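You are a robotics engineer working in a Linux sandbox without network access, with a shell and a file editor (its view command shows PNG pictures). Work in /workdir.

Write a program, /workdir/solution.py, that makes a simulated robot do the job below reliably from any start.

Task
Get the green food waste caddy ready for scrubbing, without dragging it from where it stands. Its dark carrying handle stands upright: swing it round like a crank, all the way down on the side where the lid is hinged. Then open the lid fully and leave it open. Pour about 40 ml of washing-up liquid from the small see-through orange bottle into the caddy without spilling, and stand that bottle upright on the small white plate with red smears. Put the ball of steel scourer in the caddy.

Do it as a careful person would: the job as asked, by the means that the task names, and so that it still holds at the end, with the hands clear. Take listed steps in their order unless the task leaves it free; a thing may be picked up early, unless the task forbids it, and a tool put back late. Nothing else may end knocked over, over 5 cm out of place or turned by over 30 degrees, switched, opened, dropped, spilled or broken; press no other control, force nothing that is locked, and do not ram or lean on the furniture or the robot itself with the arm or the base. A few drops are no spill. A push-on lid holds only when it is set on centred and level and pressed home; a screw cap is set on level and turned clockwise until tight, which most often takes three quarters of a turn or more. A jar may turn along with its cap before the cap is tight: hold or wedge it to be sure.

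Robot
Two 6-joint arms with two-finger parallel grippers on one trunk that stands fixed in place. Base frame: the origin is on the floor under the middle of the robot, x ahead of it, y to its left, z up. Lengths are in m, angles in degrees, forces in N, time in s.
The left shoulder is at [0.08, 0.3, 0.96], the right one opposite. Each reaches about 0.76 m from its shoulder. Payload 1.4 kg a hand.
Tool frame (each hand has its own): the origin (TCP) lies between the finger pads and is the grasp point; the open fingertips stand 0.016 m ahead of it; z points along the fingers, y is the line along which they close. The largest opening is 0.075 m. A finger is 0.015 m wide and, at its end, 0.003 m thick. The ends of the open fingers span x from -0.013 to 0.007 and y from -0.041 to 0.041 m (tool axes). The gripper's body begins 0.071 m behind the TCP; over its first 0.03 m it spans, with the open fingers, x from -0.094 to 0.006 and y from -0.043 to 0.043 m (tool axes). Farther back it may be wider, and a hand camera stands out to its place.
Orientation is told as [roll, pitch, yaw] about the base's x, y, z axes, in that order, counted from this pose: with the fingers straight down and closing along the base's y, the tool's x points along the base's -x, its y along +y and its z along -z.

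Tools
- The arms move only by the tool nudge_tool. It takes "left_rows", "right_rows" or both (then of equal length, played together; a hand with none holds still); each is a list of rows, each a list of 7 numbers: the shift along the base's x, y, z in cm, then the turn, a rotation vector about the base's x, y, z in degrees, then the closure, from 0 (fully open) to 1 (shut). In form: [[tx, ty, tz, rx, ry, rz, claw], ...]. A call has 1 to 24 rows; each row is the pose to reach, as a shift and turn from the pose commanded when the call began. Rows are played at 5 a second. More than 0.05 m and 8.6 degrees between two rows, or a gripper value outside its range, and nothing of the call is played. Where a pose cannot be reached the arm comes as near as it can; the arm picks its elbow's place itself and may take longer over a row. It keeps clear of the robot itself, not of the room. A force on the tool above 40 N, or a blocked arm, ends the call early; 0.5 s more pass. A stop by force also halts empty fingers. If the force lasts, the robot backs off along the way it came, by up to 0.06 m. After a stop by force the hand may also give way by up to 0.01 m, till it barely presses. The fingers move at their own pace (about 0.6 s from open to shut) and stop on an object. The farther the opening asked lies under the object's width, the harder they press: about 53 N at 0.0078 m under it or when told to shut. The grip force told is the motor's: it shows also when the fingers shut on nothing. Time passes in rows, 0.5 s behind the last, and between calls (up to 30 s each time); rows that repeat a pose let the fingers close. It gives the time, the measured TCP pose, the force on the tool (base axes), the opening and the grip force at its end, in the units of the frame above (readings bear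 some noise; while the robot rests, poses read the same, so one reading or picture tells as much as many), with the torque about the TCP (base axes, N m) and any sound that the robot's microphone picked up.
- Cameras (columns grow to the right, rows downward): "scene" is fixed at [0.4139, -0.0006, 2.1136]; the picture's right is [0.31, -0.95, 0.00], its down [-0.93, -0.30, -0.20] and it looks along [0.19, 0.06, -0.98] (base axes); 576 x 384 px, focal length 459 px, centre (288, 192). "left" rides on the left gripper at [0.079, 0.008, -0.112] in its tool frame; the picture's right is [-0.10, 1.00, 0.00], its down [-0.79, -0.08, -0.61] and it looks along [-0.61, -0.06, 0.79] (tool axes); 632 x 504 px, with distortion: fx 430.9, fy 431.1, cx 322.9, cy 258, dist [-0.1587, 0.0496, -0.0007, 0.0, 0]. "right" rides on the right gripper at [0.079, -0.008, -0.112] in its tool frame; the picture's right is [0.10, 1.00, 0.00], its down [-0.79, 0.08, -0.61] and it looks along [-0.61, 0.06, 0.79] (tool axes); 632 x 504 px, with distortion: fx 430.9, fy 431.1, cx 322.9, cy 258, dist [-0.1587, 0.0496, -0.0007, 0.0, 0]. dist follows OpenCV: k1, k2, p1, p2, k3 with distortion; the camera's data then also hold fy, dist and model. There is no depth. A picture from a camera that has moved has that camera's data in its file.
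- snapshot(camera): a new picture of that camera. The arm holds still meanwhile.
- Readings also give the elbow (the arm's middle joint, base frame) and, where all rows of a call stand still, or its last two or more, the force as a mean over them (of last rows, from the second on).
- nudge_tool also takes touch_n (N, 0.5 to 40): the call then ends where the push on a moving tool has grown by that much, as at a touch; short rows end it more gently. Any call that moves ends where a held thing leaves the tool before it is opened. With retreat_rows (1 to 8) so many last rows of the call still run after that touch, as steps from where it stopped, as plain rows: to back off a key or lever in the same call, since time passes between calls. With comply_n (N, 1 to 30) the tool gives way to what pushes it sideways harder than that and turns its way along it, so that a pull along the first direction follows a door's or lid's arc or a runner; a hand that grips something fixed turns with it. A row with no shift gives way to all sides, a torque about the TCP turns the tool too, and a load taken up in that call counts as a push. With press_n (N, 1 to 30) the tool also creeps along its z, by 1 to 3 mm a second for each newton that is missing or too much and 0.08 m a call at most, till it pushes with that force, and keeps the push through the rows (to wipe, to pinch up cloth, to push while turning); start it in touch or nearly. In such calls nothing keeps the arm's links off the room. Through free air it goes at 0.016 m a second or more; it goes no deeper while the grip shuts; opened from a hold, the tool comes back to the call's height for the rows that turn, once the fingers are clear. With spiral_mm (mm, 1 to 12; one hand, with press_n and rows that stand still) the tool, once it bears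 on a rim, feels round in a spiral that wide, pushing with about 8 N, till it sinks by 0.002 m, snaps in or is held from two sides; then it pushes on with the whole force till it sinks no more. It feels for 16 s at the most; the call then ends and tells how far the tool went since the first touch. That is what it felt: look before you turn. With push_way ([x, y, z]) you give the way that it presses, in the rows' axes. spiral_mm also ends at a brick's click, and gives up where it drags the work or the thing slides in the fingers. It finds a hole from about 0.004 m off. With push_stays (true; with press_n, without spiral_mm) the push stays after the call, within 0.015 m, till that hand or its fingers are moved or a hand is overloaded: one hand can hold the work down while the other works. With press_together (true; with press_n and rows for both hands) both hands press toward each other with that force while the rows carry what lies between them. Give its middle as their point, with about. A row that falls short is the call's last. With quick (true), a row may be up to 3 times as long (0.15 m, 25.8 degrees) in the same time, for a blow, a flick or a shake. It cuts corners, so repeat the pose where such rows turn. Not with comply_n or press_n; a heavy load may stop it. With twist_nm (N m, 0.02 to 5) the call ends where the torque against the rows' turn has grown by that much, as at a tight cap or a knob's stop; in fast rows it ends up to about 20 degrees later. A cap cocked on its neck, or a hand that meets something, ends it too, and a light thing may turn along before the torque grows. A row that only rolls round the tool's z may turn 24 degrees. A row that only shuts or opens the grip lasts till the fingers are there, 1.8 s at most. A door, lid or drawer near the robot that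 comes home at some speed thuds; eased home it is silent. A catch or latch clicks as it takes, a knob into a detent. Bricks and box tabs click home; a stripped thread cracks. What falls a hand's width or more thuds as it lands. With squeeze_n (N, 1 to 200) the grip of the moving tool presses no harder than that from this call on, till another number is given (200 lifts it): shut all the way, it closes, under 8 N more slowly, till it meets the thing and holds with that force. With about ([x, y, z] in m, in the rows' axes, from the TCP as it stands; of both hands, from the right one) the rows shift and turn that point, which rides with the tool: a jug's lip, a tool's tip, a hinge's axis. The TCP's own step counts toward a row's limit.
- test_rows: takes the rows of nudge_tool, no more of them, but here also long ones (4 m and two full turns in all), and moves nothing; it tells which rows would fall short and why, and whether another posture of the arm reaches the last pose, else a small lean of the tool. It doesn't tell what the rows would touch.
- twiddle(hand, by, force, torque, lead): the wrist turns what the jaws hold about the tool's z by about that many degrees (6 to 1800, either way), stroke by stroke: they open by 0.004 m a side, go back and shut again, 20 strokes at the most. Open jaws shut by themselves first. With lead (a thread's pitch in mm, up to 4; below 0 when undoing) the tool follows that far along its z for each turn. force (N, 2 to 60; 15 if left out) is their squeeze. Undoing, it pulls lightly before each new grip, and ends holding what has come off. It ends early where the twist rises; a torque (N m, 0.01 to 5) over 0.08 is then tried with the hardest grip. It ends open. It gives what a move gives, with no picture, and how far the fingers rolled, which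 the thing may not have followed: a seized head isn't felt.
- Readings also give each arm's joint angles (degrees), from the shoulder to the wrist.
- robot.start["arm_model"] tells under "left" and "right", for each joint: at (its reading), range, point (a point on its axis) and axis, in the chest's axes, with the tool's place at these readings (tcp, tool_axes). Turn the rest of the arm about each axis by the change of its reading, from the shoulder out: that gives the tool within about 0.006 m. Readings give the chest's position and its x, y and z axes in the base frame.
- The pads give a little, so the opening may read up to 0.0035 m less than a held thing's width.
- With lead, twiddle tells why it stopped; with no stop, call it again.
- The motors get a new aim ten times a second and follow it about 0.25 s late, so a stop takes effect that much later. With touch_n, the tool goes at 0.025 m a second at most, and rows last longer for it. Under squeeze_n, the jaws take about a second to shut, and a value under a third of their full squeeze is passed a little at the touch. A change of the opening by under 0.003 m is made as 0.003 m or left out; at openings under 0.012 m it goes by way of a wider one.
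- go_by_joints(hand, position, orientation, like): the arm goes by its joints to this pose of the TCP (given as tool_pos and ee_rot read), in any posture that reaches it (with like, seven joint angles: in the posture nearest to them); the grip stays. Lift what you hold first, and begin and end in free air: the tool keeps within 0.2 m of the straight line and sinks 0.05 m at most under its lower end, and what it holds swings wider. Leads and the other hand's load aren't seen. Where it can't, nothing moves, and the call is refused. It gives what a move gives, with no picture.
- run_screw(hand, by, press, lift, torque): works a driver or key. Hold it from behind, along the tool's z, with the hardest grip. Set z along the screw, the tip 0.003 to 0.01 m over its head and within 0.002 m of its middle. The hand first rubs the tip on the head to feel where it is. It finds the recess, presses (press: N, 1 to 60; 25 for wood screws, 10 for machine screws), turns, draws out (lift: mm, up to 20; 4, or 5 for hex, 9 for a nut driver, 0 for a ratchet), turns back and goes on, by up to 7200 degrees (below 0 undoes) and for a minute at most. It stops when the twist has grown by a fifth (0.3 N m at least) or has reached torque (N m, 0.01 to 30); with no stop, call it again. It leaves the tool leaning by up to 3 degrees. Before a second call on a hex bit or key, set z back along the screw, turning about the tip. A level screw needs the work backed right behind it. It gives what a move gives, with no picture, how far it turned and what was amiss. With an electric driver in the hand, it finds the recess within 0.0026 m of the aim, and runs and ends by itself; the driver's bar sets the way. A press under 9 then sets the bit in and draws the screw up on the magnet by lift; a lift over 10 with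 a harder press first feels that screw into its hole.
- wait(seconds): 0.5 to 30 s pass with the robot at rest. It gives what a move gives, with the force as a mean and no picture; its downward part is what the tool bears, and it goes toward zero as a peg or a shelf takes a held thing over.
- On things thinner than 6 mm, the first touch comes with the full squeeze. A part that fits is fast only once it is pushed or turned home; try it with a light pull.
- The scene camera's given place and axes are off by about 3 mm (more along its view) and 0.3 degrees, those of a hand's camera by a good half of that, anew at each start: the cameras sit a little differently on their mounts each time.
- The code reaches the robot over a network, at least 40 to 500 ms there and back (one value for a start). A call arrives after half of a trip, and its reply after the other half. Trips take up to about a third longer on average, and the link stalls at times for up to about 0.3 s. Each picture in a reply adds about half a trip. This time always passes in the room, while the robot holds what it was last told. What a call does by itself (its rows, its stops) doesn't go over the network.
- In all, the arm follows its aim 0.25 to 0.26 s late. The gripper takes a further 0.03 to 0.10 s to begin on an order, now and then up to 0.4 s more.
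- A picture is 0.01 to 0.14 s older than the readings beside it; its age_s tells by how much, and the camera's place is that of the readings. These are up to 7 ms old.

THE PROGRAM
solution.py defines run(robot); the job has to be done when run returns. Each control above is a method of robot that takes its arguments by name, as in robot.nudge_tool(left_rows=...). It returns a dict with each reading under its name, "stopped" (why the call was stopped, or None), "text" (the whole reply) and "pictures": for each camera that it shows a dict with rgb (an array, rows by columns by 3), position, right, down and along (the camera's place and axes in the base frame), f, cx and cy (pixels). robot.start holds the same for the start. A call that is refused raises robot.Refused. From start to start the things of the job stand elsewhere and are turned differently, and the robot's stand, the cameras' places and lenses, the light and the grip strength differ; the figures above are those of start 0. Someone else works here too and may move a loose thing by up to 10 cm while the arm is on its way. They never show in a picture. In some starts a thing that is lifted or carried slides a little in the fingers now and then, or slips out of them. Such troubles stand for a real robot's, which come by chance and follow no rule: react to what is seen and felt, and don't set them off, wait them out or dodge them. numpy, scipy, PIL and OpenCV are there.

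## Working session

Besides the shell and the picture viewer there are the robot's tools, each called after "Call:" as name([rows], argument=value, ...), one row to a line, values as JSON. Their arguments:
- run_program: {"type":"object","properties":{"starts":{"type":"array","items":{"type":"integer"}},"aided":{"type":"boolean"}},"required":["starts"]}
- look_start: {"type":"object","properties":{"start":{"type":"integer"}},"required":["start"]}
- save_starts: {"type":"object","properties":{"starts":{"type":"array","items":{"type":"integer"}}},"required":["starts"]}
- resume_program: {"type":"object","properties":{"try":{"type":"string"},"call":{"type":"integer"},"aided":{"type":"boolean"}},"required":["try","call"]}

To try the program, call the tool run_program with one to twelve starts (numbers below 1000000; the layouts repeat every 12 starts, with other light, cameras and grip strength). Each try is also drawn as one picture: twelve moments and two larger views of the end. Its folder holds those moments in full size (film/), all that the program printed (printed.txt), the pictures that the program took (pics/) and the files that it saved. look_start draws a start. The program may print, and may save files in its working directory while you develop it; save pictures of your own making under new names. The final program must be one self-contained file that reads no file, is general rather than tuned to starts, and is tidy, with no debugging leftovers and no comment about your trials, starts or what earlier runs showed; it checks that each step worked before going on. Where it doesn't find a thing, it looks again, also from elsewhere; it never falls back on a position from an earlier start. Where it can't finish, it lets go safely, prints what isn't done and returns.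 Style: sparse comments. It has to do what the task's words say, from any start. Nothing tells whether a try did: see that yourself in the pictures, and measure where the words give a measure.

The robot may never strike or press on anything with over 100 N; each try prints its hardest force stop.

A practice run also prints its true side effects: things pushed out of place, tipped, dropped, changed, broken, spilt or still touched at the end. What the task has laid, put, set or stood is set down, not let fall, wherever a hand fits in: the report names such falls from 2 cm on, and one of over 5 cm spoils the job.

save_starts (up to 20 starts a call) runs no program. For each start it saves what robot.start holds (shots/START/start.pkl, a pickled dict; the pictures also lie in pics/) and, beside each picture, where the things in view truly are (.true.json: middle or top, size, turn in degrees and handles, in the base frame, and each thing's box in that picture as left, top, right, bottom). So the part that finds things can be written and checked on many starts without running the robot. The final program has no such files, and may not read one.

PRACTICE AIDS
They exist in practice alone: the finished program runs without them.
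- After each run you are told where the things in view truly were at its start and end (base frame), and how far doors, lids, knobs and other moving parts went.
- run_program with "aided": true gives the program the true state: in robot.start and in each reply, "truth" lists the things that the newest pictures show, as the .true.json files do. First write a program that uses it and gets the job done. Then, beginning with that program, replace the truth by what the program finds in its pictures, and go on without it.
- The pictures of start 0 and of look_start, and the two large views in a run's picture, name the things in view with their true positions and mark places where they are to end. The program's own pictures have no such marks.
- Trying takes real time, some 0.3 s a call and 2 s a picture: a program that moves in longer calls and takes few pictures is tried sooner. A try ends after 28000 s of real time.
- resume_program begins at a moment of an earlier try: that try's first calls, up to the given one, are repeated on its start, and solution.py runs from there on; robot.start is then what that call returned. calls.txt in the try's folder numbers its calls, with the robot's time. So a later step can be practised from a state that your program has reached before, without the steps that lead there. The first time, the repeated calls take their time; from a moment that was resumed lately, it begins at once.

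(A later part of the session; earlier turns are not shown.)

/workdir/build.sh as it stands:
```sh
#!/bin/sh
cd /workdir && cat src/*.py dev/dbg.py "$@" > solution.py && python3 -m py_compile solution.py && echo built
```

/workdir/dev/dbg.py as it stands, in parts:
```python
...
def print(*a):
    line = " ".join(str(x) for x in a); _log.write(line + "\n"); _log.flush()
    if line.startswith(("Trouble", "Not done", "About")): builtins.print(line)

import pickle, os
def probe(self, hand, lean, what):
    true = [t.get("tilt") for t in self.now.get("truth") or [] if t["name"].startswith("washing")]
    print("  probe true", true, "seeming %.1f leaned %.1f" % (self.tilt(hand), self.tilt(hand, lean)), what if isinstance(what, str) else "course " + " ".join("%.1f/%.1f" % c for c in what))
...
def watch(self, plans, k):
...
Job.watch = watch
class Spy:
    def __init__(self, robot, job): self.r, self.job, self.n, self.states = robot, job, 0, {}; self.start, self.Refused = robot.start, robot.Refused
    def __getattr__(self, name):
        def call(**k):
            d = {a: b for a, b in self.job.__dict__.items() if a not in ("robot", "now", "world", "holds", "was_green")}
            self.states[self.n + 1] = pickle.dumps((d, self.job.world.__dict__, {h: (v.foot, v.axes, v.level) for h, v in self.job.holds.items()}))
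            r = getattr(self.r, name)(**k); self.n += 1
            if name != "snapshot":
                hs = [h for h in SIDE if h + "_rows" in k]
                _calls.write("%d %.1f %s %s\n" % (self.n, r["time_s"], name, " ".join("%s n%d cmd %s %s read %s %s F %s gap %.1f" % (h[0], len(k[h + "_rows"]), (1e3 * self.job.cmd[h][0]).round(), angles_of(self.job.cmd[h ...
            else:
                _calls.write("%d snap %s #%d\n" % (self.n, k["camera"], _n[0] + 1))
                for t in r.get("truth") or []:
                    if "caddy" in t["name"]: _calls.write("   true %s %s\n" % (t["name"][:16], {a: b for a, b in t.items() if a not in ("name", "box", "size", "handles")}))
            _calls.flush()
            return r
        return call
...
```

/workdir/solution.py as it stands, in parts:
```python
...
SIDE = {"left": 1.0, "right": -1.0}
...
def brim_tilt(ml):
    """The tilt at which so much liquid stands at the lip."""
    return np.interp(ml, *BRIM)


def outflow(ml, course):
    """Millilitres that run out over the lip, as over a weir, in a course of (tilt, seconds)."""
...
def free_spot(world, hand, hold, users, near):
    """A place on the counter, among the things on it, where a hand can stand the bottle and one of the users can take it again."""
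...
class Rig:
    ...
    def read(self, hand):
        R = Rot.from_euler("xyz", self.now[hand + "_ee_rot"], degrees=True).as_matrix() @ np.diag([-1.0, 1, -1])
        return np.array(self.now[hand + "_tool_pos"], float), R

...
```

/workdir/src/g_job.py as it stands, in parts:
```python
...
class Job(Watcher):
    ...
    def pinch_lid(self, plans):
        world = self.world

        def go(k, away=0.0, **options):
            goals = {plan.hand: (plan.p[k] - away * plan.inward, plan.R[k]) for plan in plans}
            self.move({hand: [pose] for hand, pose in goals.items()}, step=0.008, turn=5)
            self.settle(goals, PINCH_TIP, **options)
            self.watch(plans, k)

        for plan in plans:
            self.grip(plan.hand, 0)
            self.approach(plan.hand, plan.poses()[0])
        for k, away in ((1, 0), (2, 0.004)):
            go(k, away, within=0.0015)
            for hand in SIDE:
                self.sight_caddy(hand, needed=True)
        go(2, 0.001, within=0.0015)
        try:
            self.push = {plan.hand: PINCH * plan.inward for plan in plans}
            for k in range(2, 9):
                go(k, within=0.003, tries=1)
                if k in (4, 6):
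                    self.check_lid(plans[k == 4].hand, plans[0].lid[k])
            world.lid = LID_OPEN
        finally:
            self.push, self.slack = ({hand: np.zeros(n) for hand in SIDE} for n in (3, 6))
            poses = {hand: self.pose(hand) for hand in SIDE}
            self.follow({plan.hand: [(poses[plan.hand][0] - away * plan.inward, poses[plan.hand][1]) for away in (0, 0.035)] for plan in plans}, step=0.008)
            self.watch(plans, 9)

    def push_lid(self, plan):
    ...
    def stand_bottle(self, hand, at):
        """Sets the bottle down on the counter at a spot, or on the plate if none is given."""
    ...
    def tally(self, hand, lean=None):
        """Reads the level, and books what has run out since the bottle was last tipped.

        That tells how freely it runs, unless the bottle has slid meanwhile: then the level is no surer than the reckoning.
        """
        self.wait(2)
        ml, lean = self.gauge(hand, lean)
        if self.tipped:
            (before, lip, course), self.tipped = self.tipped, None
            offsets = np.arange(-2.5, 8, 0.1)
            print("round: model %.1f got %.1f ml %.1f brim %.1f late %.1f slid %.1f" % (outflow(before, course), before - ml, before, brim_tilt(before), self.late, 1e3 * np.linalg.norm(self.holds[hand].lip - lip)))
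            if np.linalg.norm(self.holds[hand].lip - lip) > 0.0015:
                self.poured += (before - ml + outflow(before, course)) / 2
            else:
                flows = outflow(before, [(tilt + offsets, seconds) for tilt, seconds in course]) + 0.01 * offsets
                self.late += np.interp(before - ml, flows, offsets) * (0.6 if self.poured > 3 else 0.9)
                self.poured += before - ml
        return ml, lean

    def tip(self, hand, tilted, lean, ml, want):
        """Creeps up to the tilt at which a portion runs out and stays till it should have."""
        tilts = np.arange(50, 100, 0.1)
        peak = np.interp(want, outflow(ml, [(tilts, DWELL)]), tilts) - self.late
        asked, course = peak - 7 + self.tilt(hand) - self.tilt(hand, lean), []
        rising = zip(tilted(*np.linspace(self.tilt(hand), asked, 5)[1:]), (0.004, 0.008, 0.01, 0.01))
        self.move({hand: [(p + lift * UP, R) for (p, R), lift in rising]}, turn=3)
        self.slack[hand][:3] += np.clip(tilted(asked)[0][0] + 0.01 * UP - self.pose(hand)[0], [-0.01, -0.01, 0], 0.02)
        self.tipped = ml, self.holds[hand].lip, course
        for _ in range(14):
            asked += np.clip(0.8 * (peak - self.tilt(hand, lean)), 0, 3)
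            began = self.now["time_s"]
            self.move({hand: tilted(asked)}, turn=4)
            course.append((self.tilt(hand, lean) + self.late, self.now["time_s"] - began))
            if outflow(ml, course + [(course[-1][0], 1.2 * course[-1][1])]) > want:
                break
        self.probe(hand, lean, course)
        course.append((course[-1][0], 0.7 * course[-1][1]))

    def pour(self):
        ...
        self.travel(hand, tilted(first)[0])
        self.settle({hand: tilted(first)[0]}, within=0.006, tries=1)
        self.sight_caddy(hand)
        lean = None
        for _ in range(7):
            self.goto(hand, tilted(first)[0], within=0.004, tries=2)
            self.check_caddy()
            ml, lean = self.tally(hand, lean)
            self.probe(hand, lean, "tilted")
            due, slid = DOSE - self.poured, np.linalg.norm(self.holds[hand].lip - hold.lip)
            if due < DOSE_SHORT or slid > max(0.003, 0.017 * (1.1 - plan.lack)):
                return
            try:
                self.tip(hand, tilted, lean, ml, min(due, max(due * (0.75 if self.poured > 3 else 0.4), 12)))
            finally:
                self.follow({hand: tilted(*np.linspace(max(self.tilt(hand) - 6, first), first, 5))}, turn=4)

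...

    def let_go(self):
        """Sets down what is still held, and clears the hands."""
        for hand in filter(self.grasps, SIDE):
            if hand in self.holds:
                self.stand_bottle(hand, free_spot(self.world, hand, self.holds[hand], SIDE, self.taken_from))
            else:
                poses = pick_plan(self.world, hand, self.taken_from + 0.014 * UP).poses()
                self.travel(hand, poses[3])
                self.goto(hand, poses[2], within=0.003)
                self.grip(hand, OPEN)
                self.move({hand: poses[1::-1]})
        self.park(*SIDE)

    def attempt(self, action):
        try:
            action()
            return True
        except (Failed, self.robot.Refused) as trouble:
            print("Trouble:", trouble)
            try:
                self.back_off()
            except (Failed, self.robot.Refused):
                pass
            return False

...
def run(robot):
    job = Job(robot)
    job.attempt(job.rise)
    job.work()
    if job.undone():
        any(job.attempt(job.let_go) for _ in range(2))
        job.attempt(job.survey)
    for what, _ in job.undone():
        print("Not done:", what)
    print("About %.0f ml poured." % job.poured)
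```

```bash
cd /workdir; python3 - <<'E'
p='src/g_job.py'; s=open(p).read()
for l in ['            self.watch(plans, k)\n','            self.watch(plans, 9)\n','        self.probe(hand, lean, course)\n','            self.probe(hand, lean, "tilted")\n']:
    assert l in s; s=s.replace(l,'')
a=s.index('            print("round:'); b=s.index('\n',a)+1; s=s[:a]+s[b:]
s=s.replace('''    def let_go(self):
        """Sets down what is still held, and clears the hands."""
        for hand in filter(self.grasps, SIDE):
            if hand in self.holds:
                self.stand_bottle(hand, free_spot(self.world, hand, self.holds[hand], SIDE, self.taken_from))
''','''    def let_go(self, on_plate):
        """Sets down what is still held, and clears the hands."""
        for hand in filter(self.grasps, SIDE):
            if hand in self.holds:
                self.stand_bottle(hand, None if on_plate else free_spot(self.world, hand, self.holds[hand], SIDE, self.taken_from))
''')
s=s.replace('''    def attempt(self, action):
        try:
            action()''','''    def attempt(self, action, *args):
        try:
            action(*args)''')
s=s.replace('''        any(job.attempt(job.let_go) for _ in range(2))
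''','''        any(job.attempt(job.let_go, on_plate) for on_plate in ("plate" in job.world.things, False, False))
''')
open(p,'w').write(s)
p='dev/dbg.py'; s=open(p).read()
a=s.index('def probe('); b=s.index('class Spy:')
s=s[:a]+'''_tally = Job.tally
def tally(self, hand, lean=None):
    t, late = self.tipped, self.late
    r = _tally(self, hand, lean)
    if t: print("round: model %.1f got %.1f ml %.1f brim %.1f late %.1f slid %.1f poured %.1f" % (outflow(t[0], t[2]), t[0] - r[0], t[0], brim_tilt(t[0]), late, 1e3 * np.linalg.norm(self.holds[hand].lip - t[1]), self.poured), "course " + " ".join("%.1f/%.1f" % c for c in t[2]))
    return r
Job.tally = tally
'''+s[b:]
open(p,'w').write(s)
E
./build.sh; python3 -m pyflakes solution.py 2>/dev/null | head; python3 -c "import ast;ast.parse(open('/workdir/solution.py').read())"
```

```text
built
```

Call:
run_program(starts=[84,85,86,87,88,89,90,91,92,93,94,95])

```text
start 84: the program ran to its end; ended at 325 s after 199 calls; force stops 0; side effects: none; picture: runs/039_start84/film.png
truly, at the start (base frame, m): food waste caddy handle middle [0.691, 0.137, 1.105], turned to 0.0 degrees (shut -94.0, open 94.0); food waste caddy lid middle [0.69, 0.136, 1.065], turned to -0.0 degrees (shut 0.0, open 108.0); washing-up liquid bottle middle [0.638, -0.152, 0.969], turned 17.0 degrees; food waste caddy middle [0.691, 0.137, 0.979], turned -39.0 degrees; side plate middle [0.454, -0.181, 0.91], turned 5.0 degrees; steel scourer middle [0.516, 0.335, 0.912], turned 87.0 degrees; right pan cupboard door middle [0.402, 0.116, 0.51], turned to 0.0 degrees (shut 0.0, open 108.0); crumpled paper towel middle [0.751, -0.267, 0.918], its own corners [[0.705, -0.213, 0.9], [0.807, -0.304, 0.892], [0.825, -0.269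, 0.9], [0.715, -0.204, 0.902]], 55% lying open
truly, at the end (base frame, m): food waste caddy handle middle [0.738, 0.195, 1.025], turned to -94.0 degrees (shut -94.0, open 94.0); food waste caddy lid middle [0.752, 0.213, 1.126], turned to 108.0 degrees (shut 0.0, open 108.0); washing-up liquid bottle middle [0.452, -0.175, 0.976], turned -44.0 degrees; food waste caddy middle [0.691, 0.137, 0.979], turned -39.0 degrees; side plate middle [0.454, -0.181, 0.91], turned 5.0 degrees; steel scourer middle [0.658, 0.146, 0.916], turned 1.0 degrees
truly, parts that move: food waste caddy handle turns from -94 (shut) to 94 (open) degrees: 0 at the start, -94 to 0 on the way, -94 at the end; food waste caddy lid turns from 0 (shut) to 108 (open) degrees: -0 at the start, -0 to 108 on the way, 108 at the end; right pan cupboard door turns from 0 (shut) to 108 (open) degrees: 0 at the start, 0 to 0 on the way, 0 at the end; soap pump slides from 0 (shut) to 9 (open) mm: -0 at the start, -0 to -0 on the way, -0 at the end
About 43 ml poured.

start 85: the program ran to its end; ended at 248 s after 166 calls; force stops 0; side effects: none; picture: runs/039_start85/film.png
truly, at the start (base frame, m): food waste caddy handle middle [0.526, 0.021, 1.105], turned to 0.0 degrees (shut -94.0, open 94.0); food waste caddy lid middle [0.527, 0.022, 1.065], turned to -0.0 degrees (shut 0.0, open 108.0); washing-up liquid bottle middle [0.65, -0.192, 0.969], turned -81.0 degrees; food waste caddy middle [0.527, 0.021, 0.979], turned 163.0 degrees; side plate middle [0.467, -0.234, 0.91], turned 4.0 degrees; steel scourer middle [0.511, 0.192, 0.912], turned -163.0 degrees; left pan cupboard door middle [0.402, 0.484, 0.51], turned to 0.0 degrees (shut 0.0, open 108.0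); crumpled paper towel middle [0.751, -0.317, 0.918], its own corners [[0.705, -0.263, 0.9], [0.807, -0.354, 0.892], [0.825, -0.319, 0.9], [0.715, -0.254, 0.902]], 55% lying open
truly, at the end (base frame, m): food waste caddy handle middle [0.504, -0.049, 1.025], turned to -94.0 degrees (shut -94.0, open 94.0); food waste caddy lid middle [0.498, -0.071, 1.126], turned to 108.0 degrees (shut 0.0, open 108.0); washing-up liquid bottle middle [0.475, -0.23, 0.976], turned -129.0 degrees; food waste caddy middle [0.527, 0.022, 0.979], turned 163.0 degrees; side plate middle [0.467, -0.234, 0.91], turned 4.0 degrees; steel scourer middle [0.538, 0.037, 0.916], turned -162.0 degrees
truly, parts that move: food waste caddy handle turns from -94 (shut) to 94 (open) degrees: 0 at the start, -94 to 0 on the way, -94 at the end; food waste caddy lid turns from 0 (shut) to 108 (open) degrees: -0 at the start, -0 to 108 on the way, 108 at the end; left pan cupboard door turns from 0 (shut) to 108 (open) degrees: 0 at the start, 0 to 0 on the way, 0 at the end; soap pump slides from 0 (shut) to 9 (open) mm: -0 at the start, -0 to -0 on the way, -0 at the end
About 38 ml poured.

start 86: the program ran to its end; ended at 289 s after 188 calls; force stops 0; side effects: none; picture: runs/039_start86/film.png
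truly, at the start (base frame, m): food waste caddy handle middle [0.678, 0.026, 1.105], turned to 0.0 degrees (shut -94.0, open 94.0); food waste caddy lid middle [0.679, 0.026, 1.065], turned to -0.0 degrees (shut 0.0, open 108.0); washing-up liquid bottle middle [0.657, -0.205, 0.969], turned -58.0 degrees; side plate middle [0.459, -0.243, 0.91], turned 15.0 degrees; steel scourer middle [0.524, 0.172, 0.912], turned -121.0 degrees; left pan cupboard door middle [0.402, 0.484, 0.51], turned to 0.0 degrees (shut 0.0, open 108.0)
truly, at the end (base frame, m): food waste caddy handle middle [0.612, -0.015, 1.025], turned to -94.0 degrees (shut -94.0, open 94.0); food waste caddy lid middle [0.592, -0.026, 1.126], turned to 108.0 degrees (shut 0.0, open 108.0); washing-up liquid bottle middle [0.456, -0.238, 0.976], turned -131.0 degrees; food waste caddy middle [0.678, 0.02, 0.979], turned 119.0 degrees; side plate middle [0.459, -0.243, 0.91], turned 14.0 degrees; steel scourer middle [0.677, 0.026, 0.916], turned -97.0 degrees
truly, parts that move: food waste caddy handle turns from -94 (shut) to 94 (open) degrees: 0 at the start, -94 to 0 on the way, -94 at the end; food waste caddy lid turns from 0 (shut) to 108 (open) degrees: -0 at the start, -0 to 108 on the way, 108 at the end; left pan cupboard door turns from 0 (shut) to 108 (open) degrees: 0 at the start, 0 to 0 on the way, 0 at the end; soap pump slides from 0 (shut) to 9 (open) mm: -0 at the start, -0 to -0 on the way, -0 at the end
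About 42 ml poured.

start 87: the program ran to its end; ended at 456 s after 228 calls; force stops 0; side effects: none; picture: runs/039_start87/film.png
truly, at the start (base frame, m): food waste caddy handle middle [0.544, 0.056, 1.105], turned to 0.0 degrees (shut -94.0, open 94.0); food waste caddy lid middle [0.545, 0.055, 1.065], turned to -0.0 degrees (shut 0.0, open 108.0); washing-up liquid bottle middle [0.659, -0.207, 0.969], turned 159.0 degrees; food waste caddy middle [0.544, 0.055, 0.979], turned 105.0 degrees; side plate middle [0.456, -0.239, 0.91], turned 165.0 degrees; steel scourer middle [0.569, 0.271, 0.912], turned -96.0 degrees; left pan cupboard door middle [0.402, 0.484, 0.51], turned to 0.0 degrees (shut 0.0, open 108.0)
truly, at the end (base frame, m): food waste caddy handle middle [0.471, 0.039, 1.025], turned to -94.0 degrees (shut -94.0, open 94.0); food waste caddy lid middle [0.449, 0.032, 1.126], turned to 108.0 degrees (shut 0.0, open 108.0); washing-up liquid bottle middle [0.464, -0.237, 0.976], turned 103.0 degrees; food waste caddy middle [0.544, 0.057, 0.979], turned 105.0 degrees; side plate middle [0.456, -0.239, 0.91], turned 165.0 degrees; steel scourer middle [0.546, 0.028, 0.916], turned 180.0 degrees
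truly, parts that move: food waste caddy handle turns from -94 (shut) to 94 (open) degrees: 0 at the start, -94 to 0 on the way, -94 at the end; food waste caddy lid turns from 0 (shut) to 108 (open) degrees: -0 at the start, -0 to 108 on the way, 108 at the end; left pan cupboard door turns from 0 (shut) to 108 (open) degrees: 0 at the start, 0 to 0 on the way, 0 at the end; soap pump slides from 0 (shut) to 9 (open) mm: -0 at the start, -0 to -0 on the way, -0 at the end; hot tap turns from 0 (shut) to 90 (open) degrees: 0 at the start, 0 to 0 on the way, 0 at the end
Trouble: the lid did not come along
Trouble: a move was stopped: stopped in row 9 (right hand): the arm was blocked; the commanded pose is now the measured one
About 38 ml poured.

start 88: the program ran to its end; ended at 250 s after 157 calls; force stops 0; side effects: none; picture: runs/039_start88/film.png
truly, at the start (base frame, m): food waste caddy handle middle [0.597, -0.001, 1.105], turned to 0.0 degrees (shut -94.0, open 94.0); food waste caddy lid middle [0.596, 0.001, 1.065], turned to -0.0 degrees (shut 0.0, open 108.0); washing-up liquid bottle middle [0.643, -0.289, 0.969], turned -4.0 degrees; side plate middle [0.448, -0.252, 0.91], turned 177.0 degrees; steel scourer middle [0.501, 0.257, 0.912], turned 18.0 degrees; left pan cupboard door middle [0.402, 0.484, 0.51], turned to 0.0 degrees (shut 0.0, open 108.0)
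truly, at the end (base frame, m): food waste caddy handle middle [0.662, -0.036, 1.025], turned to -94.0 degrees (shut -94.0, open 94.0); food waste caddy lid middle [0.682, -0.046, 1.126], turned to 108.0 degrees (shut 0.0, open 108.0); washing-up liquid bottle middle [0.457, -0.246, 0.976], turned -29.0 degrees; food waste caddy middle [0.597, 0.001, 0.979], turned -119.0 degrees; side plate middle [0.448, -0.252, 0.91], turned 177.0 degrees; steel scourer middle [0.568, -0.018, 0.916], turned 83.0 degrees
truly, parts that move: food waste caddy handle turns from -94 (shut) to 94 (open) degrees: 0 at the start, -94 to 0 on the way, -94 at the end; food waste caddy lid turns from 0 (shut) to 108 (open) degrees: -0 at the start, -0 to 108 on the way, 108 at the end; left pan cupboard door turns from 0 (shut) to 108 (open) degrees: 0 at the start, 0 to 0 on the way, 0 at the end; soap pump slides from 0 (shut) to 9 (open) mm: -0 at the start, -0 to -0 on the way, -0 at the end
About 39 ml poured.

start 89: the program ran to its end; ended at 241 s after 173 calls; force stops 0; side effects: none; picture: runs/039_start89/film.png
truly, at the start (base frame, m): food waste caddy handle middle [0.515, 0.024, 1.105], turned to 0.0 degrees (shut -94.0, open 94.0); food waste caddy lid middle [0.516, 0.025, 1.065], turned to -0.0 degrees (shut 0.0, open 108.0); washing-up liquid bottle middle [0.588, -0.332, 0.969], turned 103.0 degrees; food waste caddy middle [0.516, 0.024, 0.979], turned 177.0 degrees; side plate middle [0.43, -0.3, 0.91], turned -90.0 degrees; steel scourer middle [0.395, 0.235, 0.912], turned 93.0 degrees
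truly, at the end (base frame, m): food waste caddy handle middle [0.511, -0.05, 1.025], turned to -94.0 degrees (shut -94.0, open 94.0); food waste caddy lid middle [0.51, -0.073, 1.126], turned to 108.0 degrees (shut 0.0, open 108.0); washing-up liquid bottle middle [0.437, -0.299, 0.976], turned 76.0 degrees; food waste caddy middle [0.516, 0.025, 0.979], turned 177.0 degrees; side plate middle [0.43, -0.3, 0.91], turned -90.0 degrees; steel scourer middle [0.501, 0.008, 0.916], turned 75.0 degrees
truly, parts that move: food waste caddy handle turns from -94 (shut) to 94 (open) degrees: 0 at the start, -94 to 0 on the way, -94 at the end; food waste caddy lid turns from 0 (shut) to 108 (open) degrees: -0 at the start, -0 to 108 on the way, 108 at the end; soap pump slides from 0 (shut) to 9 (open) mm: -0 at the start, -0 to -0 on the way, -0 at the end
About 40 ml poured.

start 90: the program ran to its end; ended at 302 s after 179 calls; force stops 0; side effects: none; picture: runs/039_start90/film.png
truly, at the start (base frame, m): food waste caddy handle middle [0.634, -0.008, 1.105], turned to 0.0 degrees (shut -94.0, open 94.0); food waste caddy lid middle [0.633, -0.009, 1.065], turned to -0.0 degrees (shut 0.0, open 108.0); washing-up liquid bottle middle [0.814, -0.249, 0.969], turned 101.0 degrees; food waste caddy middle [0.634, -0.008, 0.979], turned -54.0 degrees; side plate middle [0.597, -0.284, 0.91], turned -103.0 degrees; steel scourer middle [0.584, 0.192, 0.912], turned 19.0 degrees; left pan cupboard door middle [0.552, 0.434, 0.51], turned to 0.0 degrees (shut 0.0, open 108.0)
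truly, at the end (base frame, m): food waste caddy handle middle [0.694, 0.035, 1.025], turned to -94.0 degrees (shut -94.0, open 94.0); food waste caddy lid middle [0.712, 0.049, 1.126], turned to 108.0 degrees (shut 0.0, open 108.0); washing-up liquid bottle middle [0.605, -0.28, 0.976], turned 100.0 degrees; food waste caddy middle [0.633, -0.008, 0.979], turned -54.0 degrees; side plate middle [0.597, -0.284, 0.91], turned -103.0 degrees; steel scourer middle [0.63, -0.03, 0.916], turned 87.0 degrees
truly, parts that move: food waste caddy handle turns from -94 (shut) to 94 (open) degrees: 0 at the start, -94 to 0 on the way, -94 at the end; food waste caddy lid turns from 0 (shut) to 108 (open) degrees: -0 at the start, -0 to 108 on the way, 108 at the end; left pan cupboard door turns from 0 (shut) to 108 (open) degrees: 0 at the start, 0 to 0 on the way, 0 at the end; soap pump slides from 0 (shut) to 9 (open) mm: -0 at the start, -0 to -0 on the way, -0 at the end; right pan cupboard door turns from 0 (shut) to 108 (open) degrees: 0 at the start, 0 to 0 on the way, 0 at the end
About 42 ml poured.

start 91: the program ran to its end; ended at 251 s after 160 calls; force stops 0; side effects: none; picture: runs/039_start91/film.png
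truly, at the start (base frame, m): food waste caddy handle middle [0.629, 0.091, 1.105], turned to 0.0 degrees (shut -94.0, open 94.0); food waste caddy lid middle [0.63, 0.09, 1.065], turned to -0.0 degrees (shut 0.0, open 108.0); washing-up liquid bottle middle [0.603, -0.241, 0.969], turned -4.0 degrees; food waste caddy middle [0.629, 0.09, 0.979], turned 72.0 degrees; side plate middle [0.418, -0.187, 0.91], turned 166.0 degrees; steel scourer middle [0.544, 0.264, 0.912], turned 82.0 degrees
truly, at the end (base frame, m): food waste caddy handle middle [0.559, 0.115, 1.025], turned to -94.0 degrees (shut -94.0, open 94.0); food waste caddy lid middle [0.537, 0.122, 1.126], turned to 108.0 degrees (shut 0.0, open 108.0); washing-up liquid bottle middle [0.425, -0.184, 0.976], turned -25.0 degrees; food waste caddy middle [0.63, 0.092, 0.979], turned 73.0 degrees; side plate middle [0.418, -0.187, 0.91], turned 166.0 degrees; steel scourer middle [0.639, 0.122, 0.916], turned -60.0 degrees
truly, parts that move: food waste caddy handle turns from -94 (shut) to 94 (open) degrees: 0 at the start, -94 to 0 on the way, -94 at the end; food waste caddy lid turns from 0 (shut) to 108 (open) degrees: -0 at the start, -0 to 108 on the way, 108 at the end; soap pump slides from 0 (shut) to 9 (open) mm: -0 at the start, -0 to -0 on the way, -0 at the end; hot tap turns from 0 (shut) to 90 (open) degrees: 0 at the start, 0 to 0 on the way, 0 at the end
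About 39 ml poured.

start 92: the program ran to its end; ended at 181 s after 118 calls; force stops 0; side effects: none; picture: runs/039_start92/film.png
truly, at the start (base frame, m): food waste caddy handle middle [0.561, 0.049, 1.105], turned to 0.0 degrees (shut -94.0, open 94.0); food waste caddy lid middle [0.561, 0.048, 1.065], turned to -0.0 degrees (shut 0.0, open 108.0); washing-up liquid bottle middle [0.737, -0.237, 0.969], turned 89.0 degrees; food waste caddy middle [0.56, 0.049, 0.979], turned 29.0 degrees; side plate middle [0.539, -0.237, 0.91], turned -3.0 degrees; steel scourer middle [0.486, 0.272, 0.912], turned 178.0 degrees; carafe middle [0.628, 0.215, 0.644], turned -90.0 degrees; left pan cupboard door middle [0.502, 0.484, 0.51], turned to 0.0 degrees (shut 0.0, open 108.0)
truly, at the end (base frame, m): food waste caddy handle middle [0.525, 0.114, 1.025], turned to -94.0 degrees (shut -94.0, open 94.0); food waste caddy lid middle [0.513, 0.134, 1.126], turned to 108.0 degrees (shut 0.0, open 108.0); washing-up liquid bottle middle [0.54, -0.237, 0.976], turned 82.0 degrees; food waste caddy middle [0.56, 0.048, 0.979], turned 29.0 degrees; side plate middle [0.539, -0.237, 0.91], turned -3.0 degrees; steel scourer middle [0.486, 0.272, 0.912], turned 178.0 degrees
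truly, parts that move: food waste caddy handle turns from -94 (shut) to 94 (open) degrees: 0 at the start, -94 to 0 on the way, -94 at the end; food waste caddy lid turns from 0 (shut) to 108 (open) degrees: -0 at the start, -0 to 108 on the way, 108 at the end; left pan cupboard door turns from 0 (shut) to 108 (open) degrees: 0 at the start, 0 to 0 on the way, 0 at the end; soap pump slides from 0 (shut) to 9 (open) mm: -0 at the start, -0 to -0 on the way, -0 at the end
Trouble: there is no room to pour
Trouble: there is no room to stand the bottle
Trouble: there is no room to stand the bottle
Trouble: there is no room to stand the bottle
Trouble: there is no room to stand the bottle
Trouble: there is no room to stand the bottle
Not done: the washing-up liquid is not poured
Not done: the scourer is not in the caddy
About 0 ml poured.

start 93: the program ran to its end; ended at 257 s after 168 calls; force stops 0; side effects: none; picture: runs/039_start93/film.png
truly, at the start (base frame, m): food waste caddy handle middle [0.506, -0.014, 1.105], turned to 0.0 degrees (shut -94.0, open 94.0); food waste caddy lid middle [0.508, -0.013, 1.065], turned to -0.0 degrees (shut 0.0, open 108.0); washing-up liquid bottle middle [0.661, -0.263, 0.969], turned 88.0 degrees; food waste caddy middle [0.507, -0.014, 0.979], turned 155.0 degrees; side plate middle [0.489, -0.278, 0.91], turned -173.0 degrees; steel scourer middle [0.539, 0.193, 0.912], turned -52.0 degrees; left pan cupboard door middle [0.402, 0.434, 0.51], turned to 0.0 degrees (shut 0.0, open 108.0); crumpled paper towel middle [0.751, -0.367, 0.918], its own corners [[0.705, -0.313, 0.9], [0.807, -0.404, 0.892], [0.825, -0.369, 0.9], [0.715, -0.304, 0.902]], 55% lying open
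truly, at the end (base frame, m): food waste caddy handle middle [0.474, -0.08, 1.025], turned to -94.0 degrees (shut -94.0, open 94.0); food waste caddy lid middle [0.465, -0.101, 1.126], turned to 108.0 degrees (shut 0.0, open 108.0); washing-up liquid bottle middle [0.504, -0.276, 0.976], turned 39.0 degrees; food waste caddy middle [0.507, -0.013, 0.979], turned 154.0 degrees; side plate middle [0.489, -0.278, 0.91], turned -173.0 degrees; steel scourer middle [0.519, -0.046, 0.922], turned 123.0 degrees
truly, parts that move: food waste caddy handle turns from -94 (shut) to 94 (open) degrees: 0 at the start, -94 to 0 on the way, -94 at the end; food waste caddy lid turns from 0 (shut) to 108 (open) degrees: -0 at the start, -0 to 108 on the way, 108 at the end; left pan cupboard door turns from 0 (shut) to 108 (open) degrees: 0 at the start, 0 to 0 on the way, 0 at the end; soap pump slides from 0 (shut) to 9 (open) mm: -0 at the start, -0 to -0 on the way, -0 at the end; hot tap turns from 0 (shut) to 90 (open) degrees: 0 at the start, 0 to 0 on the way, 0 at the end
About 39 ml poured.

start 94: the program ran to its end; ended at 290 s after 169 calls; force stops 0; side effects: none; picture: runs/039_start94/film.png
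truly, at the start (base frame, m): food waste caddy handle middle [0.504, 0.094, 1.105], turned to 0.0 degrees (shut -94.0, open 94.0); food waste caddy lid middle [0.505, 0.095, 1.065], turned to -0.0 degrees (shut 0.0, open 108.0); washing-up liquid bottle middle [0.599, -0.195, 0.969], turned 159.0 degrees; food waste caddy middle [0.505, 0.094, 0.979], turned 163.0 degrees; side plate middle [0.43, -0.2, 0.91], turned -90.0 degrees; steel scourer middle [0.48, 0.323, 0.912], turned 57.0 degrees
truly, at the end (base frame, m): food waste caddy handle middle [0.481, 0.025, 1.025], turned to -94.0 degrees (shut -94.0, open 94.0); food waste caddy lid middle [0.473, 0.004, 1.126], turned to 108.0 degrees (shut 0.0, open 108.0); washing-up liquid bottle middle [0.43, -0.195, 0.976], turned 113.0 degrees; food waste caddy middle [0.51, 0.095, 0.979], turned 158.0 degrees; side plate middle [0.43, -0.2, 0.91], turned -90.0 degrees; steel scourer middle [0.503, 0.082, 0.916], turned 95.0 degrees
truly, parts that move: food waste caddy handle turns from -94 (shut) to 94 (open) degrees: 0 at the start, -94 to 0 on the way, -94 at the end; food waste caddy lid turns from 0 (shut) to 108 (open) degrees: -0 at the start, -0 to 108 on the way, 108 at the end; soap pump slides from 0 (shut) to 9 (open) mm: -0 at the start, -0 to -0 on the way, -0 at the end; hot tap turns from 0 (shut) to 90 (open) degrees: 0 at the start, 0 to 0 on the way, 0 at the end
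About 40 ml poured.

start 95: the program ran to its end; ended at 273 s after 149 calls; force stops 0; side effects: none; picture: runs/039_start95/film.png
truly, at the start (base frame, m): food waste caddy handle middle [0.513, 0.016, 1.105], turned to 0.0 degrees (shut -94.0, open 94.0); food waste caddy lid middle [0.512, 0.015, 1.065], turned to -0.0 degrees (shut 0.0, open 108.0); washing-up liquid bottle middle [0.587, -0.231, 0.969], turned -161.0 degrees; food waste caddy middle [0.512, 0.016, 0.979], turned -6.0 degrees; side plate middle [0.419, -0.277, 0.91], turned 176.0 degrees; steel scourer middle [0.492, 0.201, 0.912], turned 137.0 degrees
truly, at the end (base frame, m): food waste caddy handle middle [0.52, 0.089, 1.025], turned to -94.0 degrees (shut -94.0, open 94.0); food waste caddy lid middle [0.521, 0.112, 1.126], turned to 108.0 degrees (shut 0.0, open 108.0); washing-up liquid bottle middle [0.427, -0.275, 0.976], turned -127.0 degrees; food waste caddy middle [0.512, 0.015, 0.979], turned -5.0 degrees; side plate middle [0.419, -0.277, 0.91], turned 176.0 degrees; steel scourer middle [0.53, 0.011, 0.916], turned -109.0 degrees
truly, parts that move: food waste caddy handle turns from -94 (shut) to 94 (open) degrees: 0 at the start, -94 to 0 on the way, -94 at the end; food waste caddy lid turns from 0 (shut) to 108 (open) degrees: -0 at the start, -0 to 108 on the way, 108 at the end; soap pump slides from 0 (shut) to 9 (open) mm: -0 at the start, -0 to -0 on the way, -0 at the end
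About 40 ml poured.
```

```bash
cd /workdir; sed -n '/survey sup/,$p' runs/039_start92/log.txt | tail -42 | cut -c1-200; echo; cut -c1-200 runs/039_start87/log.txt | head -60
```

```text
  glance {'pla': [536, -237], 'bot': [735, -237], 'sco': [487, 275]}
#18 t82 survey sup 0.78 cad [558.1  49.1] yaw 29.1 own [ 92.5 107.3]
plans: grip l 3.34; grip r 0.00; pour l 0.00; pour l 0.41; pour r 0.63; pour r 0.69
#19 t91 r bot ok sup 0.74 n 262 surp 1.3 x [ 4.8  4.5  1.1 -0.4  0.   0.5] own [73.1] sd [0.8 1.9 1.3]
#20 t96 r bot ok sup 0.77 n 343 surp 0.4 x [-1.3  0.5 -0.1 -0.  -0.2  0. ] own [73.5] sd [0.4 0.9 0.4]
#21 t100 r bot ok sup 0.68 n 383 surp 0.3 x [-0.1 -0.6  0.5 -0.  -0.2 -0. ] own [73.8] sd [0.4 0.4 0.3]
#22 t112 gauge sup 0.76 tcp [10.9 -0.1 96.1 27.6] lev 71.6 ml 243.9 tilt 4.6 (thought 3.8) gap 61.9
Trouble: there is no room to pour
  glance {'pla': [535, -237], 'sco': [487, 275]}
plans: pour r 0.63; pour r 0.66; pour r 2.68; pour r 2.68; escape r 0.00
  glance {'pla': [536, -237], 'sco': [487, 275]}
#23 t127 survey sup 0.78 cad [558.1  49.1] yaw 29.1 own [ 92.6 107.3]
Trouble: there is no room to stand the bottle
  glance {'pla': [536, -237], 'sco': [487, 275]}
  glance {'pla': [536, -237], 'sco': [487, 275]}
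#24 t132 survey sup 0.78 cad [558.1  49.1] yaw 29.1 own [ 92.6 107.3]
Trouble: there is no room to stand the bottle
  glance {'pla': [536, -237], 'sco': [487, 275]}
  glance {'pla': [536, -237], 'sco': [487, 275]}
#25 t137 survey sup 0.78 cad [558.1  49.1] yaw 29.1 own [ 92.6 107.3]
Trouble: there is no room to stand the bottle
  glance {'pla': [536, -237], 'sco': [487, 275]}
  glance {'pla': [535, -237], 'sco': [487, 275]}
#26 t143 survey sup 0.78 cad [558.1  49.1] yaw 29.1 own [ 92.6 107.3]
Trouble: there is no room to stand the bottle
  glance {'pla': [536, -237], 'sco': [487, 275]}
  glance {'pla': [536, -237], 'sco': [487, 275]}
#27 t149 survey sup 0.78 cad [558.1  49.1] yaw 29.1 own [ 92.6 107.3]
Trouble: there is no room to stand the bottle
  glance {'pla': [536, -237], 'sco': [487, 275]}
  glance {'pla': [536, -237], 'sco': [487, 275]}
#28 t155 survey sup 0.78 cad [558.1  49.1] yaw 29.1 own [ 92.5 107.3]
plans: pour r 2.68; pour r 2.68; pour l 0.12; pour l 0.45; pour r 0.06; pour r 0.51; stand r 1.70; pour r 2.68; pour r 2.68; pour l 0.12; pour l 0.45; pour r 0.06; pour r 0.48; stand r 1.70; pour r 2.
  glance {'pla': [537, -236], 'sco': [487, 275]}
#29 t163 gauge sup 0.84 tcp [10.1  0.1 95.7 27.8] lev 71.1 ml 242.4 tilt 2.4 (thought 1.5) gap 61.9
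STOP t174 stopped in row 8 (right hand): the force on the tool changed by as much as was asked; the  []
#30 t178 r bot ok sup 0.86 n 258 surp 0.8 x [ 2.2  0.3 -2.6 -0.4 -0.   0.1] own [72.9] sd [0.9 1.5 1.2]
  glance {'pla': [536, -237], 'sco': [487, 275], 'bot': [529, -250]}
#31 t180 survey sup 0.78 cad [558.1  49.1] yaw 29.1 own [ 92.5 107.3]
Not done: the washing-up liquid is not poured
Not done: the scourer is not in the caddy
About 0 ml poured.

  glance {'pla': [455, -240], 'bot': [659, -209], 'sco': [568, 272], 'can': [767, -146]}
#1 t3 l cad ok sup 0.74 n 173 surp 2.6 x [ 4.7  6.   7.3  5.2 -3.8 -2.2] own [0.1 0. ] sd [3.7 2.4 3. ]
#2 t3 r cad ok sup 0.71 n 124 surp 1.2 x [ 3.1 -8.   4.8 -1.5 -1.8 -0.6] own [-0.  0.] sd [5.8 4.2 3.8]
#3 t3 survey sup 0.71 cad [544.5  54.7] yaw 104.5 own [-0.  0.]
plans: fork l 0.00; fork r 0.43
#4 t14 l cad ok sup 0.82 n 142 surp 2.0 x [-7.2 -6.3 -0.7  0.9 -0.5  0.1] own [0.4 0. ] sd [1.2 2.  0.8]
#5 t17 l cad ok sup 0.83 n 172 surp 0.7 x [-0.3 -1.8  1.2 -0.2 -0.1  0.3] own [0.1 0. ] sd [0.7 1.3 0.6]
#6 t24 l cad ok sup 0.87 n 318 surp 1.7 x [-2.1  0.7  2.9 -0.2 -0.2  1.3] own [20.  0.] sd [0.3 0.9 0.2]
#7 t28 l cad ok sup 0.81 n 243 surp 0.7 x [-2.   0.7  1.8 -0.2 -0.1 -0.1] own [69.8  0. ] sd [0.6 1.5 0.4]
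  glance {'pla': [455, -240], 'bot': [659, -209], 'sco': [568, 272], 'can': [767, -146]}
#8 t38 survey sup 0.95 cad [544.5  54.7] yaw 104.5 own [93.8  1.9]
plans: hook l 1.07; hook l 1.44; hook r 2.42; hook r 2.14; pinch l 0.00; pinch r 0.00; pinch l 0.00; pinch l 0.00; pinch r 0.00; pinch r 0.00
#9 t52 l cad ok sup 0.82 n 203 surp 1.7 x [-3.9 -5.4  0.1  1.  -0.4 -0.5] own [94.  0.] sd [1.9 0.9 0.4]
#10 t58 r cad ok sup 0.78 n 226 surp 1.7 x [-5.7  8.7  2.4  0.4 -0.4  0.6] own [94.2  0. ] sd [1.7 0.7 0.4]
#11 t66 l cad ok sup 0.78 n 293 surp 0.8 x [-0.8 -0.4  0.8 -0.5 -0.2 -0.3] own [94.1  0. ] sd [0.9 0.4 0.2]
#12 t66 r cad ok sup 0.72 n 261 surp 0.8 x [-0.  -1.2  1.8  0.3 -0.1  0.1] own [94.3  0. ] sd [0.9 0.4 0.2]
#13 t73 l cad ok sup 0.79 n 318 surp 0.7 x [ 0.8  2.   0.4 -0.2 -0.2 -0.1] own [94.1  0. ] sd [0.7 0.4 0.2]
#14 t73 r cad ok sup 0.67 n 269 surp 0.6 x [-0.5  0.9  0.7  0.1 -0.   0.1] own [94.2  0. ] sd [0.8 0.4 0.2]
heard t84 thud
#15 t85 r cad ok sup 0.74 n 216 surp 0.9 x [ 1.1 -2.4 -0.4 -0.  -0.  -0.4] own [94.2 -0.5] sd [0.6 0.5 0.2]
Trouble: the lid did not come along
  glance {'pla': [455, -240], 'sco': [329, -483], 'can': [767, -147]}
plans: escape r 0.00; escape l 0.00
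  glance {'pla': [455, -240], 'bot': [659, -209], 'sco': [567, 272], 'can': [767, -146]}
#16 t102 survey sup 0.95 cad [543.4  56.4] yaw 104.5 own [93.6  1.8]
plans: hook l 0.94; hook l 1.64; hook r 2.66; hook r 2.04; pinch l 0.00; pinch r 0.00; pinch l 0.00; pinch l 0.00; pinch r 0.00; pinch r 0.00
#17 t116 l cad ok sup 0.83 n 202 surp 1.2 x [-1.4 -3.  -0.2  0.9 -0.1 -0.3] own [94.  0.] sd [1.9 0.9 0.4]
#18 t122 r cad ok sup 0.75 n 244 surp 1.2 x [-3.   2.1  0.5  0.1 -0.3 -0.6] own [94.2  0. ] sd [1.2 1.  0.8]
#19 t127 l cad ok sup 0.78 n 284 surp 0.8 x [-0.4  0.1  0.7 -0.5 -0.2 -0.2] own [94.1  0. ] sd [1.  0.4 0.2]
#20 t127 r cad ok sup 0.70 n 260 surp 1.0 x [ 0.9 -0.1  2.2  0.4 -0.1  0.1] own [94.2  0. ] sd [0.9 0.4 0.2]
#21 t134 l cad ok sup 0.78 n 306 surp 0.6 x [-0.  -0.1  0.3 -0.1 -0.1 -0.2] own [94.1  0. ] sd [0.8 0.4 0.2]
#22 t134 r cad ok sup 0.73 n 268 surp 0.5 x [-0.3  0.3  0.2  0.  -0.   0.1] own [94.1  0. ] sd [0.8 0.4 0.2]
#23 t148 r cad ok sup 0.59 n 344 surp 1.0 x [0.2 0.2 0.4 0.  0.3 0.5] own [93.9 14.2] sd [0.7 0.5 0.2]
#24 t156 l cad ok sup 0.81 n 310 surp 2.3 x [-3.5 -1.9  4.6 -0.  -0.1  1.3] own [93.9 51. ] sd [0.5 0.6 0.3]
  glance {'pla': [455, -240], 'bot': [659, -209], 'sco': [569, 272], 'can': [767, -147]}
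#25 t174 survey sup 0.89 cad [543.4  56.4] yaw 104.5 own [ 94.5 107.4]
plans: grip l 2.47; grip r 0.00; pour l 0.45; pour l 0.03; pour r 0.39; pour r 0.70
#26 t184 r bot ok sup 0.74 n 288 surp 0.9 x [-3.5  0.1 -0.3 -0.2 -0.1  0.2] own [84.4] sd [1.4 1.4 0.7]
#27 t190 r bot ok sup 0.72 n 342 surp 0.6 x [-0.6 -0.7  1.  -0.1  0.1 -0. ] own [84.] sd [0.7 0.7 0.3]
#28 t197 r bot ok sup 0.64 n 401 surp 0.6 x [-0.3  1.3 -0.2  0.1  0.   0. ] own [83.8] sd [0.3 0.4 0.2]
#29 t210 gauge sup 0.71 tcp [-2.  -0.2 61.8 21.9] lev 84.3 ml 288.0 tilt 1.5 (thought 1.2) gap 67.8
plans: pour r 0.38; pour r 0.80; pour r 0.39; pour r 0.77
#30 t223 r cad ok sup 0.94 n 123 surp 1.4 x [-0.3  2.1  5.2  1.3 -0.5 -0.4] own [ 94.  107.4] sd [0.6 1.8 0.9]
#31 t231 gauge sup 0.83 tcp [ 2.2 -0.1 62.8 23.8] lev 87.0 ml 291.0 tilt 45.9 (thought 46.6) gap 66.4
#32 t254 gauge sup 0.83 tcp [ 2.3 -0.  62.8 23.9] lev 82.0 ml 275.4 tilt 47.7 (thought 48.5) gap 66.4
round: model 14.3 got 15.5 ml 291.0 brim 72.6 late 1.0 slid 0.3 poured 15.5 course 72.8/1.2 75.7/1.2 77.0/1.2 77.8/1.2 77.8/0.8
#33 t276 gauge sup 0.83 tcp [ 2.3 -0.1 62.8 23.9] lev 76.4 ml 258.6 tilt 46.5 (thought 47.2) gap 66.4
round: model 17.2 got 16.8 ml 275.4 brim 74.4 late 1.2 slid 0.1 poured 32.3 course 75.3/1.2 78.2/1.3 79.6/1.3 79.6/1.1 79.6/0.8
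STOP t282 stopped in row 9 (right hand): the arm was blocked; the commanded pose is now the measured []
Trouble: a move was stopped: stopped in row 9 (right hand): the arm was blocked; the commanded pose is now the measured one
  glance {'pla': [456, -237], 'sco': [568, 272], 'can': [766, -147]}
plans: escape r 0.19
  glance {'pla': [455, -240], 'sco': [569, 272], 'can': [767, -146]}
#34 t299 survey sup 0.88 cad [543.4  56.4] yaw 104.5 own [ 94.4 107.5]
#35 t305 gauge sup 0.83 tcp [ 2.6  0.4 62.9 23.8] lev 74.9 ml 255.6 tilt 5.2 (thought 5.8) gap 66.4
plans: pour r 0.64; pour r 0.73; pour r 0.65; pour r 0.72
#36 t318 r cad ok sup 0.61 n 44 surp 0.7 x [-0.6  1.1  3.4  0.2 -0.2 -0. ] own [ 94.  107.5] sd [1.2 4.4 2.6]
#37 t328 gauge sup 0.75 tcp [ 3.6 -0.1 67.3 27.9] lev 78.7 ml 263.0 tilt 52.7 (thought 52.7) gap 66.4
#38 t336 gauge sup 0.74 tcp [ 3.6  0.  67.2 27.7] lev 78.3 ml 262.0 tilt 52.5 (thought 52.5) gap 66.4
plans: pour r 0.87; pour r 0.98; pour r 0.82; pour r 0.95
```

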